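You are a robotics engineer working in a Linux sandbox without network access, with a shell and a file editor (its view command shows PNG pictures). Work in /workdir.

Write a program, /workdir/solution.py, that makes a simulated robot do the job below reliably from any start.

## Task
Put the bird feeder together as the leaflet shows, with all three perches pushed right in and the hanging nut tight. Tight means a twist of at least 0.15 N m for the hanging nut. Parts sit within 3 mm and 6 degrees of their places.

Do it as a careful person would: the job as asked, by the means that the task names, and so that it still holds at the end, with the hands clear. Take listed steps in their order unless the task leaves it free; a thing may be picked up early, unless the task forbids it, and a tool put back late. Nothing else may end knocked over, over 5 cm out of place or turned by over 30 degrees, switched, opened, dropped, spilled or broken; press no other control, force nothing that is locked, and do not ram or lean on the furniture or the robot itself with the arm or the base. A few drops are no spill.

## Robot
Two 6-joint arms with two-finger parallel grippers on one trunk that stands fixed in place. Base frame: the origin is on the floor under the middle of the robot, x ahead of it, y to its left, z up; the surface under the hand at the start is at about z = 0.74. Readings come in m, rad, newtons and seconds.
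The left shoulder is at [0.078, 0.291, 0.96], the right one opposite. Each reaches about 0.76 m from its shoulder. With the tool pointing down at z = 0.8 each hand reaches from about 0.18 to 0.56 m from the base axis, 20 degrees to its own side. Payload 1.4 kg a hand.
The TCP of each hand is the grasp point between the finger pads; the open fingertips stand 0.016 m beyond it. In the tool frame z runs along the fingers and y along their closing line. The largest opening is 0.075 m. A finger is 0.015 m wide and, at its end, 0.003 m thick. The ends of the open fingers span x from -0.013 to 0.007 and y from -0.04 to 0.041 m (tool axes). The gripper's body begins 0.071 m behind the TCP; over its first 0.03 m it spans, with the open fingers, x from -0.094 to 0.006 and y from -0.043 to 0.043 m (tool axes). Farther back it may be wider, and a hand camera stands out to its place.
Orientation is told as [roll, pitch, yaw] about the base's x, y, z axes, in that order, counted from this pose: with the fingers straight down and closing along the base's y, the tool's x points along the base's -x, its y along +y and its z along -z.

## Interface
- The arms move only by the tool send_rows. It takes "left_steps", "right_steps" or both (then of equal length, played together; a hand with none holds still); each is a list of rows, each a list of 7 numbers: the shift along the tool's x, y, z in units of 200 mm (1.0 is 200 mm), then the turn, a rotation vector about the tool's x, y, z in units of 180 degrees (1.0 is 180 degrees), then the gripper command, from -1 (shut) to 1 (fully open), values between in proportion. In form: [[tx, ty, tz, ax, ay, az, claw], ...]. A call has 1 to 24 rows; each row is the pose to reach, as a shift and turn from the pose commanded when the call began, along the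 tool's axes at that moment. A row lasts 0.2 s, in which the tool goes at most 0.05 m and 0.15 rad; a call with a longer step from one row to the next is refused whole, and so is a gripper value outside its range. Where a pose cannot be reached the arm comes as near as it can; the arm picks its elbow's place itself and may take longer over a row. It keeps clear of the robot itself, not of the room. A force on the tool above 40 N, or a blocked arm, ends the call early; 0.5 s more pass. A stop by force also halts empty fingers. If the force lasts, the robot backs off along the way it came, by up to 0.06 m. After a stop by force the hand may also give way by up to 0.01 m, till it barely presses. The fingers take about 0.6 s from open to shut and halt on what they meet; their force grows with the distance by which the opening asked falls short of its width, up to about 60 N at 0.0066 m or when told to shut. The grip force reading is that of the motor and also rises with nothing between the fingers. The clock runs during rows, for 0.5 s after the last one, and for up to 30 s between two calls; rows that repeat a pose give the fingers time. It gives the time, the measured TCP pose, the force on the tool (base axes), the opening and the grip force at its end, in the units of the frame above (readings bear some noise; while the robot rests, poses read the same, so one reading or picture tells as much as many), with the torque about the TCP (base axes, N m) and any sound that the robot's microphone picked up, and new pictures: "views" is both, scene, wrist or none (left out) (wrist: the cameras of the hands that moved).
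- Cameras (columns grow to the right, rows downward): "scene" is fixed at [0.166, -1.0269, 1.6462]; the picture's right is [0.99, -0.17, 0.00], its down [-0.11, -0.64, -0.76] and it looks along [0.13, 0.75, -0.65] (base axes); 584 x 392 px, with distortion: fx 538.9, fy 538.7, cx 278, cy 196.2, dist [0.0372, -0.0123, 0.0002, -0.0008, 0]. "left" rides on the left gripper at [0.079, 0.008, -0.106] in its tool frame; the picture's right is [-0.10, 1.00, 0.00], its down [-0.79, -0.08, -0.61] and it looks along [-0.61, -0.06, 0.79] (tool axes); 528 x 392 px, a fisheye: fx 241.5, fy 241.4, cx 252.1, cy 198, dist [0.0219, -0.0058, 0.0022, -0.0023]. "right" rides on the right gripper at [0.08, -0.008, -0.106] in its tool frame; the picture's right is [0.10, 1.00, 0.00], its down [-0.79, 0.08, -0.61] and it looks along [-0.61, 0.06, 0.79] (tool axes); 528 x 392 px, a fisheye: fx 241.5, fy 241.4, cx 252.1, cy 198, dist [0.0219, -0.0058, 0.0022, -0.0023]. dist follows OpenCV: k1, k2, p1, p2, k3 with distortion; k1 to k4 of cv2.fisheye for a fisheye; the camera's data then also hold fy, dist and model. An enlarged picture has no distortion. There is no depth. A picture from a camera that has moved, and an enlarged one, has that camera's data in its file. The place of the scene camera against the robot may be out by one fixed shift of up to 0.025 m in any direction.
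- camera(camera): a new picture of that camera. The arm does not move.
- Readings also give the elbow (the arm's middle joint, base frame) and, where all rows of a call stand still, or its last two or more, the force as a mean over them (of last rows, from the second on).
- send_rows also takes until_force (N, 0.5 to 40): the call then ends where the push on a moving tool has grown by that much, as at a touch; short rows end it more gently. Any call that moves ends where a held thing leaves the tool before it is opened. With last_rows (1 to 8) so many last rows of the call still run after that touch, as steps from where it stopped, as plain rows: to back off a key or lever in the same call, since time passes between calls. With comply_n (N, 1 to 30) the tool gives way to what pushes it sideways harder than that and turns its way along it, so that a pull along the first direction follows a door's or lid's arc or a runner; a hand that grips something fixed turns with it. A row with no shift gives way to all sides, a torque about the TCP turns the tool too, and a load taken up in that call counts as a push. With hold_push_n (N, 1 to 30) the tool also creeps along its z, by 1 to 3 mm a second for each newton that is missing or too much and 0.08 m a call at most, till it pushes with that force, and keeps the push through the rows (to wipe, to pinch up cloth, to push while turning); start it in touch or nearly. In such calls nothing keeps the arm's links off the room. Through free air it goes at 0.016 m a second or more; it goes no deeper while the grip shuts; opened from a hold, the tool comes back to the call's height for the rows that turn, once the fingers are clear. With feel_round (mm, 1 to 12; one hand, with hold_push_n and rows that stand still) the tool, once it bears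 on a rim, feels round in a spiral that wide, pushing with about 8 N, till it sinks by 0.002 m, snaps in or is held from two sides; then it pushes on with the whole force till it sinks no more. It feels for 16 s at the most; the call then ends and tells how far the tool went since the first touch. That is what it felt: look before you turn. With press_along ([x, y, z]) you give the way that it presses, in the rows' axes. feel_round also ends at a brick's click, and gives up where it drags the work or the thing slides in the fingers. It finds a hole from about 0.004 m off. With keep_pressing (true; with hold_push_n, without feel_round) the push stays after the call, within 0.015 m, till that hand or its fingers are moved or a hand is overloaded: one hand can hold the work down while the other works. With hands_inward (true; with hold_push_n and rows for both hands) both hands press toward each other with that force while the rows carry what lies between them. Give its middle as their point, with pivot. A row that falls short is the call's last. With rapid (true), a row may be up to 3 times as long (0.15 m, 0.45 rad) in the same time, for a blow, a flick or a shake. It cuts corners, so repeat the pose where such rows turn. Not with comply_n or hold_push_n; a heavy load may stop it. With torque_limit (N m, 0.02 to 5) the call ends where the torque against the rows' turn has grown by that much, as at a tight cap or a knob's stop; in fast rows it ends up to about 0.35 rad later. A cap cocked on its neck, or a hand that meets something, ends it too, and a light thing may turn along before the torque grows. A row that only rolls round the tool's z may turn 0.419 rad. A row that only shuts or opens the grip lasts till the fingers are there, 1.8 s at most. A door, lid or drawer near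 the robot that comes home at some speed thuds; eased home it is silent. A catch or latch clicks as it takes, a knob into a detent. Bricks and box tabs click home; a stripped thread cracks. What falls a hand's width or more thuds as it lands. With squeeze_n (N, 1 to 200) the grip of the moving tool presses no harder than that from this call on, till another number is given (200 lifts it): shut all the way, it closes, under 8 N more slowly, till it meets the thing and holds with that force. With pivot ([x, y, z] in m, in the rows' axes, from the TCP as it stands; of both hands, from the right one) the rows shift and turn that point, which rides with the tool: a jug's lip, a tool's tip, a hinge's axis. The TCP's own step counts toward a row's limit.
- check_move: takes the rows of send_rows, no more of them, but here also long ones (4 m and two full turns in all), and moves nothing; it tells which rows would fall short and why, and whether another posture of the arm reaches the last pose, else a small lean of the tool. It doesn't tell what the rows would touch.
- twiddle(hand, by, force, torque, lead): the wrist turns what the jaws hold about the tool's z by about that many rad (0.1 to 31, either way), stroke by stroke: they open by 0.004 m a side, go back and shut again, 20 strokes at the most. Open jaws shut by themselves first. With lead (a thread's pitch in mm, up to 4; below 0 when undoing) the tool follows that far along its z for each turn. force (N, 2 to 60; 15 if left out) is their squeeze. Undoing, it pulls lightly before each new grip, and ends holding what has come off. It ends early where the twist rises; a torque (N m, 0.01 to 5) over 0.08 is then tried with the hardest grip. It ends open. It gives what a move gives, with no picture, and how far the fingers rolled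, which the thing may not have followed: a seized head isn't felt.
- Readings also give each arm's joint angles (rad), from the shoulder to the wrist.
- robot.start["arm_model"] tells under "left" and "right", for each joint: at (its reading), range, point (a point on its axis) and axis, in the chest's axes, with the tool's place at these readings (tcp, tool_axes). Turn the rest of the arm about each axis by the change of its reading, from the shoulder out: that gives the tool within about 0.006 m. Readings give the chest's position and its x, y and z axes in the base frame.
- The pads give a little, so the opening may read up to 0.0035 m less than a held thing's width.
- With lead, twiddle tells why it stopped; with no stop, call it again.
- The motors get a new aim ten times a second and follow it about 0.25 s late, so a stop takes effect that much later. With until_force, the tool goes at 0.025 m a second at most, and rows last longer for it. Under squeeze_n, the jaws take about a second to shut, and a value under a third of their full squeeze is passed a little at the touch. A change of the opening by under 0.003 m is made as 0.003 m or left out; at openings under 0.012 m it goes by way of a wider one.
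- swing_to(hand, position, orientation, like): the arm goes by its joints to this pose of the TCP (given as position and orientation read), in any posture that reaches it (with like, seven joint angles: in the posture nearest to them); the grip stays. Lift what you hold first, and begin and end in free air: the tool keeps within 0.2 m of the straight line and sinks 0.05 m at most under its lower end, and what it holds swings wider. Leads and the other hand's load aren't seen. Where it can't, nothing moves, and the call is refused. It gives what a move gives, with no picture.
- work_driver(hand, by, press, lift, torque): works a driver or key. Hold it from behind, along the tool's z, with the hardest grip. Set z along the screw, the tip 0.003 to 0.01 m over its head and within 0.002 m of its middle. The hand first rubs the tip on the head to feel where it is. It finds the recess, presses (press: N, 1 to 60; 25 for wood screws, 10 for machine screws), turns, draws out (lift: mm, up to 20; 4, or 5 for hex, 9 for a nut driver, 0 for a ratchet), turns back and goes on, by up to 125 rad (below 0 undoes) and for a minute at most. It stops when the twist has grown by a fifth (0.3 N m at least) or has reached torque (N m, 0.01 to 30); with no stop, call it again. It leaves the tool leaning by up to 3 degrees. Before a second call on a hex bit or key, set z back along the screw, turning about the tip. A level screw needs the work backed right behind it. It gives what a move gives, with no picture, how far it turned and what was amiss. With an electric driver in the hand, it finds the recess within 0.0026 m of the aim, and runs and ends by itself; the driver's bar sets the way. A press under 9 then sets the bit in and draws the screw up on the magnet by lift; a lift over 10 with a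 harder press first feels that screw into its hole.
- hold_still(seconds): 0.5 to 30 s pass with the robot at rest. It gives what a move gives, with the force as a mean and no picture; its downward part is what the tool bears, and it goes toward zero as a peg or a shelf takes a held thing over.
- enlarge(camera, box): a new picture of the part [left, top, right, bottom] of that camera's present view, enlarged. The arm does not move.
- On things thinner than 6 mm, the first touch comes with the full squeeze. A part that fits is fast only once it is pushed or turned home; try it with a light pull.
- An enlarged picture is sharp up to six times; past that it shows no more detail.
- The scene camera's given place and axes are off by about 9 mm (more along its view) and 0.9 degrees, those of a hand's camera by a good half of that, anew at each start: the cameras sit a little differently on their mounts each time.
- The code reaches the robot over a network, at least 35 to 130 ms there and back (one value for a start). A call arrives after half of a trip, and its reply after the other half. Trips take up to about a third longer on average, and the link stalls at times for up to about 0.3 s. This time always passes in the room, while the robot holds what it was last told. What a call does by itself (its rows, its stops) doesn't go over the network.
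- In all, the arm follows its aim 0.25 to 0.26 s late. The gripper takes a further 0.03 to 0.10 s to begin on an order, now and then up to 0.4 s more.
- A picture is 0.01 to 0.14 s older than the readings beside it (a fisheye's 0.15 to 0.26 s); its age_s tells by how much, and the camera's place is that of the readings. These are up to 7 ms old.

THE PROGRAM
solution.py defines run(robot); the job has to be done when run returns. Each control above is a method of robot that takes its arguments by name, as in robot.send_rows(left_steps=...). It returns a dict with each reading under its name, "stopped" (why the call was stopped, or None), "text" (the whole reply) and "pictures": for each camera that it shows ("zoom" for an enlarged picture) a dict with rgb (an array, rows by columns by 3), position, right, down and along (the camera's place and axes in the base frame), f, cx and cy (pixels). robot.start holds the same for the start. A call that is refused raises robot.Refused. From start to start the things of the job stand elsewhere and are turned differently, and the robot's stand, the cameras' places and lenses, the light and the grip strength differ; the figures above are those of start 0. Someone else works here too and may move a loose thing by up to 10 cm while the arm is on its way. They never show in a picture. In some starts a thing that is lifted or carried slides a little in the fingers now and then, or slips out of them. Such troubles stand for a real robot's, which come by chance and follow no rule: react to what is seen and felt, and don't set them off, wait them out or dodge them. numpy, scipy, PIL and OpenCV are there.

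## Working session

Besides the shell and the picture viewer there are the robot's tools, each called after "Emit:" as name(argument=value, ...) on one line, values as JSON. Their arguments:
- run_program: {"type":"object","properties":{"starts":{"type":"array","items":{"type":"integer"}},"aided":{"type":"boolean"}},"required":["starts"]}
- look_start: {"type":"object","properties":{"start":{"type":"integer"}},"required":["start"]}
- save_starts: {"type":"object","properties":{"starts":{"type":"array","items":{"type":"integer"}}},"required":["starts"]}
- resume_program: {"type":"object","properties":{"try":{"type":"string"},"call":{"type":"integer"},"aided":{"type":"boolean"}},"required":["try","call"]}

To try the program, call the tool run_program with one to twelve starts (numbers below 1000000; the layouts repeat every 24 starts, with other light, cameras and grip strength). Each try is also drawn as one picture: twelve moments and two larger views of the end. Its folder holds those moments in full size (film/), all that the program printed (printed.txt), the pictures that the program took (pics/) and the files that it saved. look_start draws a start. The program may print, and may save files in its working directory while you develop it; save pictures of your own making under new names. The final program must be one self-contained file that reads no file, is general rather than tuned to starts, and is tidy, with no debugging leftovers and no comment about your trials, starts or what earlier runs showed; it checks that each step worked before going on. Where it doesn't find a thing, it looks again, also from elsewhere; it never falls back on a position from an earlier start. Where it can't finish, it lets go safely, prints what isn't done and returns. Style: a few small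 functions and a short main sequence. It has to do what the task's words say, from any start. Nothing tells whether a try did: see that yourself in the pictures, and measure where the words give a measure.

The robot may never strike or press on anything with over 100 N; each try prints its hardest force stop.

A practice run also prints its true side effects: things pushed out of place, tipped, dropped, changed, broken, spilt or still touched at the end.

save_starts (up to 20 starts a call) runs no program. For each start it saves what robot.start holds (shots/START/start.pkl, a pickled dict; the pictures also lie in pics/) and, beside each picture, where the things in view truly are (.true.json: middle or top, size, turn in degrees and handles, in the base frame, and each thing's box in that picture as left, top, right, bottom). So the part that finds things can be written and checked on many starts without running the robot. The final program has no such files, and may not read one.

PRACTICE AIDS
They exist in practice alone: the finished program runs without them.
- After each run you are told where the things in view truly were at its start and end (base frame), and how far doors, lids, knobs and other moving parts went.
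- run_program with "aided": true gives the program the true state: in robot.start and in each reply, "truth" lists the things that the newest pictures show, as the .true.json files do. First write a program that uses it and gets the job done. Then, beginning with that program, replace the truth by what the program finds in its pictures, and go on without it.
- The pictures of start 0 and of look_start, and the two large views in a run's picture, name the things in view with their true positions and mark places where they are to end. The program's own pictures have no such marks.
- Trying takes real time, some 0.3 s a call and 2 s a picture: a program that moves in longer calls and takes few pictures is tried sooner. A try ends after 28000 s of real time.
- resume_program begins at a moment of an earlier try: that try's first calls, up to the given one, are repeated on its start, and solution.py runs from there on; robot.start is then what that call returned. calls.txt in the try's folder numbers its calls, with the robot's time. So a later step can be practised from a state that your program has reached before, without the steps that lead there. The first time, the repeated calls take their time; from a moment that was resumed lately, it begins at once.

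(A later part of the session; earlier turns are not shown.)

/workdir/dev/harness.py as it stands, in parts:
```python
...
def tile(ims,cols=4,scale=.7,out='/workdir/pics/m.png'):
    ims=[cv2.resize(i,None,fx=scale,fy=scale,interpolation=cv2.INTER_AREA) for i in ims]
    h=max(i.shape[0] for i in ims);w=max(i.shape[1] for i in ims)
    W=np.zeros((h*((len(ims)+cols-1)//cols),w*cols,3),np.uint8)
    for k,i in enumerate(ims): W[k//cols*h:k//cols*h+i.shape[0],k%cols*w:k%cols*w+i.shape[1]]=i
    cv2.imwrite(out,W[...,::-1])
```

```bash
cd /workdir; cat runs/008_start8/log.txt | cut -c1-260; tail -n 45 runs/008_start13/log.txt | cut -c1-260
```

```text
   1    4.7   reply send_rows None ["left joints allow a turn about the tool's z of: [2.967, -1.222]"]
   2    7.5   reply send_rows None ["left joints allow a turn about the tool's z of: [2.269, -2.094]"]
   3   12.3   reply send_rows None ["right joints allow a turn about the tool's z of: [1.571, -2.618]"]
   4   14.7   reply send_rows None ["right joints allow a turn about the tool's z of: [2.094, -2.269]"]
   5   16.6   reply send_rows None ["left joints allow a turn about the tool's z of: [2.269, -1.92]"]
   7   16.6 see L dish NO agree 0.24 chi 7.3 size 184 [-28.2 -13.5   2.2   0.2  -2.3   4.3] 0.5s
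   8   16.6 see L roof NO agree 0.16 chi 6.3 size 70 [ -9.3 -28.7  -0.   -0.2   0.2   0.1] 0.1s
   9   16.6 see L roof NO agree 0.37 chi 3.8 size 66 [ 2.9 22.7 -0.5  0.2 -0.2 -0.1] 0.1s
  10   16.6 see L roof NO agree 0.27 chi 13.1 size 72 [21.6 -3.3 14.4 -0.5 -0.9  0.5] 0.1s
  11   16.6 see L collar NO agree 0.28 chi 6.5 size 65 [-22.9  20.    0.1  -0.   -0.7  -1.9] 0.7s
  12   16.6 see L cone ok agree 0.97 chi 2.4 size 85 [-0.1  2.1 14.9 -0.3 -3.4  0.6] 0.1s
  13   16.6 see L perch NO agree 0.28 chi 0.8 size 87 [-9.9  3.5 -1.  -0.4  0.   1.1] 0.5s
  14   16.6 see L perch NO agree 0.29 chi 1.1 size 92 [ 8.3  1.3  1.5  0.1 -0.1 -7.1] 1.0s
  15   16.6 see L perch NO agree 0.27 chi 1.1 size 89 [-8.8 -5.9  0.7 -1.5  0.  -0.7] 0.5s
  16   16.6 see L perch NO agree 0.29 chi 0.8 size 87 [-10.    3.   -1.1  -0.4   0.    1.3] 0.8s
  17   16.6 see L perch NO agree 0.34 chi 1.1 size 92 [ 7.  -2.   2.1  0.2 -0.1 -7. ] 0.6s
  18   16.6 see L perch NO agree 0.25 chi 4.6 size 89 [11.7 23.  -0.6 -0.5  0.  -1. ] 1.0s
  19   16.6 see L perch NO agree 0.28 chi 0.9 size 87 [-9.9  4.4 -1.2 -0.3  0.   1.3] 1.0s
  20   16.6 see L perch NO agree 0.31 chi 1.2 size 92 [ 6.6 -5.   2.2  0.5 -0.1 -6.7] 0.9s
  21   16.6 see L perch NO agree 0.23 chi 3.3 size 89 [11.7 17.7 -1.5  0.8 -0.1  0.8] 0.6s
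  22   16.6 see L nut NO agree 0.27 chi 1.8 size 53 [ -6.2 -13.8   0.9  -0.6  -0.2   0.6] 1.3s
  23   16.6 see L nut NO agree 0.25 chi 2.3 size 55 [ -3.  -17.3   0.5  -0.5  -0.4   0.2] 1.2s
  24   16.6 see L nut NO agree 0.22 chi 0.4 size 58 [ 5.4 -4.5 -0.2  0.   0.8  0.1] 1.2s
  25   32.5   reply send_rows None ["left joints allow a turn about the tool's z of: [1.745, -2.443]"]
  27   32.5 see L dish NO agree 0.49 chi 15.6 size 198 [-20.  -37.6  -6.1  -0.2   1.3  -3.4] 0.7s
  28   32.5 see L dish NO agree 0.30 chi 25.4 size 195 [-29.7  37.9  -7.5   1.    0.8  -4.2] 0.5s
  29   32.5 see L roof ok agree 0.68 chi 4.7 size 101 [ -8.2 -18.9  -5.    1.1  -0.7  -2.5] 0.2s
  30   32.5 see L tube NO agree 0.31 chi 1.9 size 148 [15.9 -0.8 -1.3 -0.2 -0.   0.1] 0.2s
  31   32.5 see L tube NO agree 0.21 chi 5.7 size 136 [ 9.4 25.2 -1.1  0.  -0.1 -0.3] 0.2s
  32   32.5 see L tube NO agree 0.26 chi 0.3 size 135 [-0.4 -0.6 -0.5 -0.2  0.3  0.4] 0.2s
  33   32.5 see L perch ok agree 0.78 chi 0.6 size 82 [-7.  -4.6 -0.5  0.1 -0.2  3.6] 0.5s
  34   32.5 see L perch ok agree 0.82 chi 0.8 size 82 [-4.4 -8.2  1.2 -0.   0.3  3.1] 0.6s
  35   32.5 see L perch ok agree 0.78 chi 1.2 size 69 [10.5  1.9 -2.1  0.1 -0.   4.2] 1.0s
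  36   32.5 see L nut NO agree 0.25 chi 7.4 size 40 [-30.8   6.7   0.1  -0.9  -0.1  -6.7] 1.3s
  37   32.5 see L nut NO agree 0.25 chi 0.2 size 37 [ 3.2 -2.1 -0.  -0.   0.2  2.3] 1.7s
  38   32.5 see L nut NO agree 0.49 chi 2.2 size 42 [  6.5 -13.6   1.3  -0.   -0.4  -1.1] 2.4s
  39   45.3   reply send_rows None ["left joints allow a turn about the tool's z of: [2.618, -1.745]"]
  41   45.3 see L dish ok agree 0.87 chi 10.2 size 213 [ -0.3 -10.6 -10.1   0.8   0.4   2.4] 0.7s
  42   45.3 see L collar NO agree 0.44 chi 0.6 size 135 [-0.6 -3.9  1.3  0.   0.1  3. ] 0.6s
  43   45.3 see L collar NO agree 0.39 chi 8.8 size 139 [-30.7 -17.3   0.9   0.1  -0.1   1.9] 1.0s
  44   45.3 see L collar ok agree 0.51 chi 7.3 size 138 [-12.9  25.6   1.5  -0.2  -0.1   2.6] 0.9s
  45   45.3 see L tube ok agree 0.65 chi 22.1 size 148 [38.1  9.1 -6.6 -0.1 -0.1  0.6] 0.2s
  46   45.3 see L nut ok agree 0.63 chi 3.1 size 42 [  3.7 -19.3   0.4   0.2  -0.4   4.8] 1.4s
  47   53.9   reply send_rows None ["left joints allow a turn about the tool's z of: [2.269, -2.094]"]
  48   55.7   reply send_rows None ["right joints allow a turn about the tool's z of: [1.92, -2.269]"]
  50   58.2   reply send_rows None ["right joints allow a turn about the tool's z of: [2.443, -1.745]"]
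  52   58.2 see R dish ok agree 0.69 chi 1.1 size 76 [-31.4  -6.9 -12.3  -1.3   2.8   1.5] 0.2s
  53   61.0   reply send_rows None ["right joints allow a turn about the tool's z of: [1.745, -2.618]"]
  55   61.0 see R dish ok agree 0.80 chi 9.8 size 258 [-0.8 12.  -0.2  0.4  1.   2.5] 0.3s
  56   63.6   reply send_rows None ["right joints allow a turn about the tool's z of: [2.094, -2.094]"]
  57   69.3   reply send_rows None ["left joints allow a turn about the tool's z of: [0.524, -3.665]"]
  58   71.9   reply send_rows None ["left joints allow a turn about the tool's z of: [0.0, -4.189]"]
  59   71.9 see L dish ok agree 0.91 chi 5.0 size 313 [-11.4  -3.7  -5.    0.6   0.6   0.4] 0.3s
  60   76.7   reply send_rows None ["left joints allow a turn about the tool's z of: [0.175, -0.873]"]
  61   76.7 see L dish ok agree 0.91 chi 8.4 size 189 [ 0.4  6.5 -8.8 -0.2 -0.1  0.2] 0.3s
  62   82.3   reply send_rows None ["left joints allow a turn about the tool's z of: [3.316, -0.873]"]
  63   84.5   reply send_rows None ["left joints allow a turn about the tool's z of: [0.698, -0.175]"]
  64   84.5 see L dish ok agree 0.90 chi 9.4 size 186 [ 3.5 -2.3  3.4 -0.2 -0.  -0.2] 0.2s
  65   90.2   reply send_rows None ["left joints allow a turn about the tool's z of: [4.189, 0.0]"]
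  66   91.1   reply send_rows None ["left joints allow a turn about the tool's z of: [4.189, 0.0]"]
  67   91.1 see L dish ok agree 0.89 chi 2.1 size 278 [-0.8  0.2 -0.4  0.2 -0.2  0.1] 0.4s
  68   96.7   reply send_rows None ["left joints allow a turn about the tool's z of: [2.094, -2.094]"]
  69   97.9   reply send_rows None ["left joints allow a turn about the tool's z of: [1.92, -2.094]"]
  70   97.9 see L dish ok agree 0.88 chi 1.6 size 187 [-1.1 -1.2 -0.4 -0.1  0.1 -0.1] 0.3s
  71  101.8   reply send_rows None ["left joints allow a turn about the tool's z of: [1.396, -2.793]"]
  72  101.8 see L dish ok agree 0.94 chi 5.1 size 375 [-1.2 -2.1  1.1 -0.2  0.1 -0.2] 0.4s
  73  107.6   reply send_rows None ["left joints allow a turn about the tool's z of: [2.269, -2.094]"]
  74  108.6   reply send_rows None ["left joints allow a turn about the tool's z of: [2.269, -2.094]"]
  75  113.8   reply send_rows None ["right joints allow a turn about the tool's z of: [1.222, -0.698]"]
  76  116.2   reply send_rows None ["right joints allow a turn about the tool's z of: [0.698, -0.175]"]
  77  116.2 see R dish ok agree 0.53 chi 3.6 size 261 [7.9 6.6 2.6 0.1 0.3 0.2] 0.2s
  78  121.7   reply send_rows None ["right joints allow a turn about the tool's z of: [1.571, -2.618]"]
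  79  125.3   reply send_rows None ["right joints allow a turn about the tool's z of: [0.0, -4.189]"]
  80  125.3 see R dish ok agree 0.89 chi 13.4 size 202 [ 7.   0.6  5.8  0.4 -0.1  0.3] 0.2s
  81  129.2   reply send_rows None ["right joints allow a turn about the tool's z of: [0.175, -4.014]"]
  82  129.2 see R dish ok agree 0.80 chi 4.1 size 355 [-1.1 -1.3  0.9 -0.1  0.4  0.3] 0.5s
  83  134.8   reply send_rows None ["right joints allow a turn about the tool's z of: [2.443, -1.745]"]
  84  136.4   reply send_rows None ["right joints allow a turn about the tool's z of: [2.793, -1.396]"]
  85  136.4 see R dish ok agree 0.82 chi 5.2 size 195 [-3.5 -1.2 -0.9  0.1  0.5  0.2] 0.4s
  86  140.2   reply send_rows None ["right joints allow a turn about the tool's z of: [4.189, 0.0]"]
  87  140.2 see R dish ok agree 0.72 chi 5.4 size 177 [-0.3 -2.7 -2.5 -0.3  0.3 -0.1] 0.3s
  88  146.0   reply send_rows None ["right joints allow a turn about the tool's z of: [1.92, -2.269]"]
  89  146.8   reply send_rows None ["right joints allow a turn about the tool's z of: [1.92, -2.269]"]
  90  146.8 see R dish ok agree 0.79 chi 4.0 size 157 [-1.3  2.1  1.1  0.2  0.   0.1] 0.3s
  91  151.7   reply send_rows None ["right joints allow a turn about the tool's z of: [2.094, -2.094]"]
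  91  151.7 left base [11.08  4.73  0.98] off [ 0.04 -0.21  0.45  1.81 -0.17 -0.2 ] sd [0.47 0.41 0.42 0.28 0.09 0.48] sag [0.   0.93 1.67 4.03 2.39 0.  ] cam [ 3.74 -0.17  4.11 -0.01  0.25  0.03] sd [0.35 1.07 0.79 0.09 0.08 0.46]
  91  151.7 right base [-11.22  -4.74   4.91] off [ 0.65  0.    0.44 -3.86  0.31  4.55] sd [0.46 0.42 0.4  0.29 0.09 0.49] sag [ 0.    0.93  0.5   1.48  2.84 -0.  ] cam [-0.69 -0.81  2.22 -0.04 -0.68  0.17] sd [0.41 1.04 0.85 0.09 0.09 0.47]
  91  151.7 dish True [406.5   0.2 839.5] z axis [ 0. -0.  1.] yaw 60.1
  91  151.7 roof True [245.3  25.2 765.5] z axis [-0. -0.  1.] yaw -0.0
  91  151.7 collar True [282.3 282.9 778.5] z axis [0. 0. 1.] yaw 12.8
  91  151.7 cone True [357.6 181.4 762.5] z axis [-0.  0.  1.] yaw -0.0
  91  151.7 tube True [474.7 310.3 791.5] z axis [-0. -0.  1.] yaw -0.0
  91  151.7 perch True [ 316.8 -157.7  764. ] z axis [-1.   -0.01 -0.01] yaw 2.0
  91  151.7 perch True [ 316.5 -155.3  765.7] z axis [-1. -0. -0.] yaw -0.3
  91  151.7 perch True [ 316.4 -276.9  761.7] z axis [-1.   -0.02 -0.01] yaw 3.2
  91  151.7 nut True [ 516.9 -370.8  758.2] z axis [ 0.09 -0.93 -0.34] yaw 94.6
  91  151.7 board [[0.22, -0.418], [0.548, 0.42]]
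  91  151.7 MARK survey call 91
  63   80.3   reply send_rows None ["left joints allow a turn about the tool's z of: [0.524, -0.524]"]
  64   82.4   reply send_rows None ["left joints allow a turn about the tool's z of: [0.175, -0.175]"]
  65   82.4 see L dish NO agree 0.50 chi 1.5 size 362 [ 4.1 -3.7  3.  -0.  -0.5 -0.3] 0.5s
  66   82.4 see L dish ok agree 0.51 chi 0.7 size 342 [ 3.8 -4.2  3.  -0.2 -0.3 -1.1] 0.5s
  67   88.9   reply send_rows None ["left joints allow a turn about the tool's z of: [2.793, -1.396]"]
  68   92.2   reply send_rows None ["left joints allow a turn about the tool's z of: [1.047, 0.0]"]
  69   92.2 see L dish ok agree 0.62 chi 10.4 size 191 [ 2.6 -5.9  5.7 -0.5 -0.8 -0.3] 0.5s
  70   96.5   reply send_rows None ["left joints allow a turn about the tool's z of: [2.443, -1.745]"]
  71   96.5 see L dish ok agree 0.88 chi 19.3 size 196 [-1.   1.4  3.9 -0.9 -0.4  0.5] 0.4s
  72  100.9   reply send_rows None ["left joints allow a turn about the tool's z of: [0.698, -3.491]"]
  73  100.9 see L dish ok agree 0.87 chi 9.6 size 197 [ 5.9  4.1 -0.   0.  -0.8  0.3] 0.5s
  74  105.2   reply send_rows None ["left joints allow a turn about the tool's z of: [0.349, -3.665]"]
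  75  105.2 see L dish ok agree 0.89 chi 15.0 size 551 [-2.1 -3.8  3.  -0.4 -0.1  0. ] 0.4s
  76  109.8   reply send_rows None ["left joints allow a turn about the tool's z of: [1.92, -2.269]"]
  77  109.8 see L dish ok agree 0.86 chi 7.8 size 165 [-0.6  1.6  1.  -0.4 -0.   0.3] 0.4s
  78  115.0   reply send_rows None ["left joints allow a turn about the tool's z of: [2.269, -2.094]"]
  79  120.2   reply send_rows None ["right joints allow a turn about the tool's z of: [3.491, -0.524]"]
  80  122.6   reply send_rows None ["right joints allow a turn about the tool's z of: [4.014, -0.175]"]
  81  122.6 see R dish ok agree 0.79 chi 2.1 size 261 [-2.8  3.6 -3.1 -0.4  0.7  0.3] 0.3s
  82  128.3   reply send_rows None ["right joints allow a turn about the tool's z of: [1.571, -2.618]"]
  83  131.7   reply send_rows None ["right joints allow a turn about the tool's z of: [0.175, -4.014]"]
  84  131.7 see R dish ok agree 0.86 chi 24.1 size 199 [ 4.6 -8.2  6.6 -0.5  0.9  0. ] 0.3s
  85  135.9   reply send_rows None ["right joints allow a turn about the tool's z of: [0.349, -3.84]"]
  86  135.9 see R dish ok agree 0.87 chi 13.2 size 345 [ 2.2 -8.2  1.  -0.4 -1.1 -0.3] 0.5s
  87  141.6   reply send_rows None ["right joints allow a turn about the tool's z of: [2.269, -1.92]"]
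  88  142.8   reply send_rows None ["right joints allow a turn about the tool's z of: [2.443, -1.745]"]
  89  142.8 see R dish ok agree 0.84 chi 5.8 size 197 [-2.1 -2.7 -3.  -0.1  0.  -0.1] 0.3s
  90  146.6   reply send_rows None ["right joints allow a turn about the tool's z of: [3.84, -0.349]"]
  91  146.6 see R dish ok agree 0.81 chi 15.4 size 179 [ 3.3 -4.1 -1.2  0.  -0.2 -0.3] 0.8s
  92  150.6   reply send_rows None ["right joints allow a turn about the tool's z of: [0.349, -0.524]"]
  93  150.6 see R dish ok agree 0.79 chi 3.8 size 172 [ 2.5 -1.1  2.1  0.1 -0.1 -0.1] 0.5s
  94  155.8   reply send_rows None ["right joints allow a turn about the tool's z of: [2.094, -2.094]"]
  94  155.8 left base [-2.32  9.35 -5.15] off [ 1.01 -1.15  0.2   1.88 -0.81  0.5 ] sd [0.46 0.47 0.44 0.3  0.1  0.49] sag [ 0.    1.33 -0.07  4.62  3.02 -0.  ] cam [-2.57 -0.2   6.18  0.31  0.14 -0.02] sd [0.48 1.05 1.17 0.09 0.09 0.47]
  94  155.8 right base [ 2.5  -9.35 -1.43] off [ 1.54 -0.4   0.28  3.74  2.42  3.33] sd [0.46 0.47 0.43 0.34 0.09 0.48] sag [ 0.    0.82 -0.75  2.86  3.5  -0.  ] cam [ 1.67 -0.31  8.63  0.08 -0.16  0.11] sd [0.42 1.06 0.88 0.09 0.09 0.46]
  94  155.8 dish True [466.7 -56.7 839.5] z axis [0. 0. 1.] yaw 108.6
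  94  155.8 roof True [ 625.5 -382.   765.5] z axis [0. 0. 1.] yaw -0.0
  94  155.8 collar True [492.1 151.2 778.5] z axis [0. 0. 1.] yaw 78.7
  94  155.8 cone False [332.7   5.3 762.5] z axis [0. 0. 1.] yaw 0.0
  94  155.8 tube True [515.7 337.1 791.5] z axis [ 0. -0.  1.] yaw 0.0
  94  155.8 perch True [ 399.1 -224.9  761.1] z axis [-1.   -0.01 -0.02] yaw -0.7
  94  155.8 perch True [ 397.8 -221.   763.7] z axis [-1.    0.01  0.01] yaw -177.7
  94  155.8 perch True [ 396.  -345.4  760.8] z axis [-1.   -0.01 -0.01] yaw -0.4
  94  155.8 nut True [ 507.9 -461.2  757.1] z axis [-0.15  0.93 -0.34] yaw -104.2
  94  155.8 board [[0.295, -0.473], [0.635, 0.597]]
  94  155.8 MARK survey call 94
```

```bash
cd /workdir; cat > ov.py <<'E'
import sys,glob; sys.path.insert(0,'/workdir/dev')
from harness import tile,cv2
run=glob.glob('/workdir/runs/'+sys.argv[1])[0]; cols,scale=int(sys.argv[2]),float(sys.argv[3]); ims=[]
for a in sys.argv[4:]:
    f=f'{run}/m/{int(a):04d}.jpg' if a.isdigit() else (glob.glob(f'{run}/{a}')+glob.glob(f'{run}/{a}.jpg')+glob.glob(f'{run}/pics/{a}.png'))[0]
    im=cv2.imread(f)[...,::-1].copy()
    if not a.isdigit(): cv2.putText(im,a,(3,18),0,.55,(255,255,0),2)
    ims.append(im)
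tile(ims,cols,scale)
E
python3 ov.py 008_start8 4 .62 006_left 7 8 11 13 27 28 30 33 34 42 44
```

```text
Traceback (most recent call last):
  File "/workdir/ov.py", line 5, in <module>
    f=f'{run}/m/{int(a):04d}.jpg' if a.isdigit() else (glob.glob(f'{run}/{a}')+glob.glob(f'{run}/{a}.jpg')+glob.glob(f'{run}/pics/{a}.png'))[0]
                                                      ~~~~~~~~~~~~~~~~~~~~~~~~~~~~~~~~~~~~~~~~~~~~~~~~~~~~~~~~~~~~~~~~~~~~~~~~~~~~~~~~~~~~~~^^^
IndexError: list index out of range
```

View /workdir/pics/m.png

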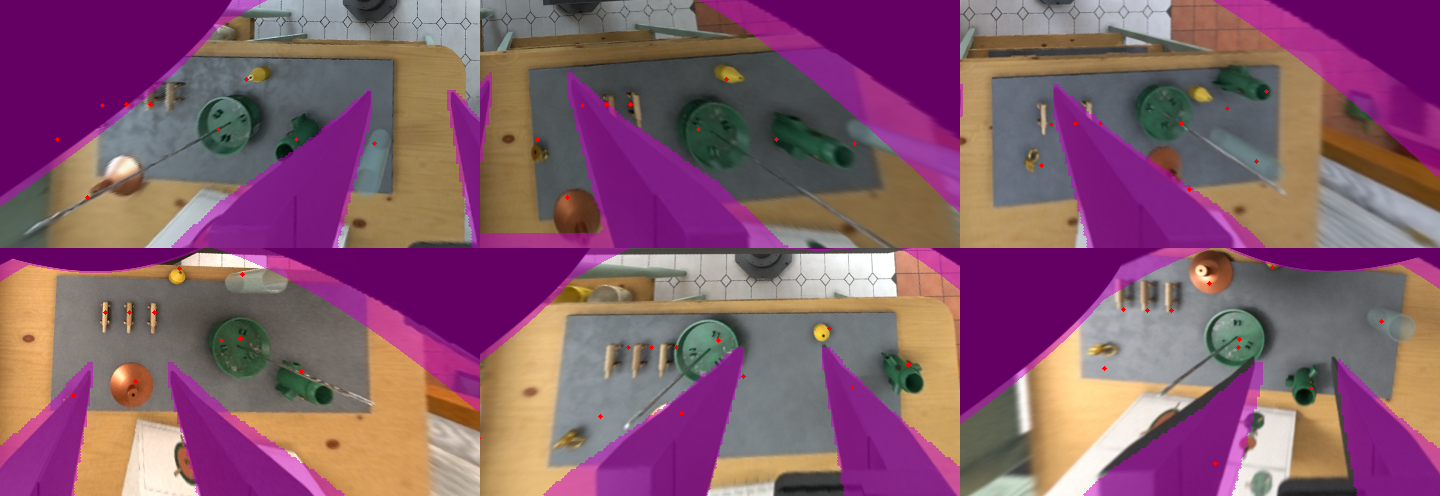

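```bash
cd /workdir; ls runs/008_start8/pics | head -20 | tr '\n' ' '; ls runs/008_start8/pics | tail -4; head -8 runs/008_start8/calls.txt; ls runs/008_start8;  python3 ov.py 008_start8 4 .62 7 8 11 13 27 28 30 33 34 42 44 77
```

```text
000_left.json 000_left.png 000_right.json 000_right.png 000_scene.json 000_scene.png 008_left.json 008_left.png 009_zoom.json 009_zoom.png 010_zoom.json 010_zoom.png 011_zoom.json 011_zoom.png 012_zoom.json 012_zoom.png 013_zoom.json 013_zoom.png 014_zoom.json 014_zoom.png 107_zoom.json
107_zoom.png
111_zoom.json
111_zoom.png
1 4.7 s send_rows
2 7.5 s send_rows
3 12.3 s send_rows
4 14.7 s send_rows
5 16.6 s send_rows
6 16.7 s camera
7 17.0 s enlarge
8 17.8 s enlarge
calls.txt
ck_survey.pkl
film
film.png
log.txt
m
pics
printed.txt
solution.py
```

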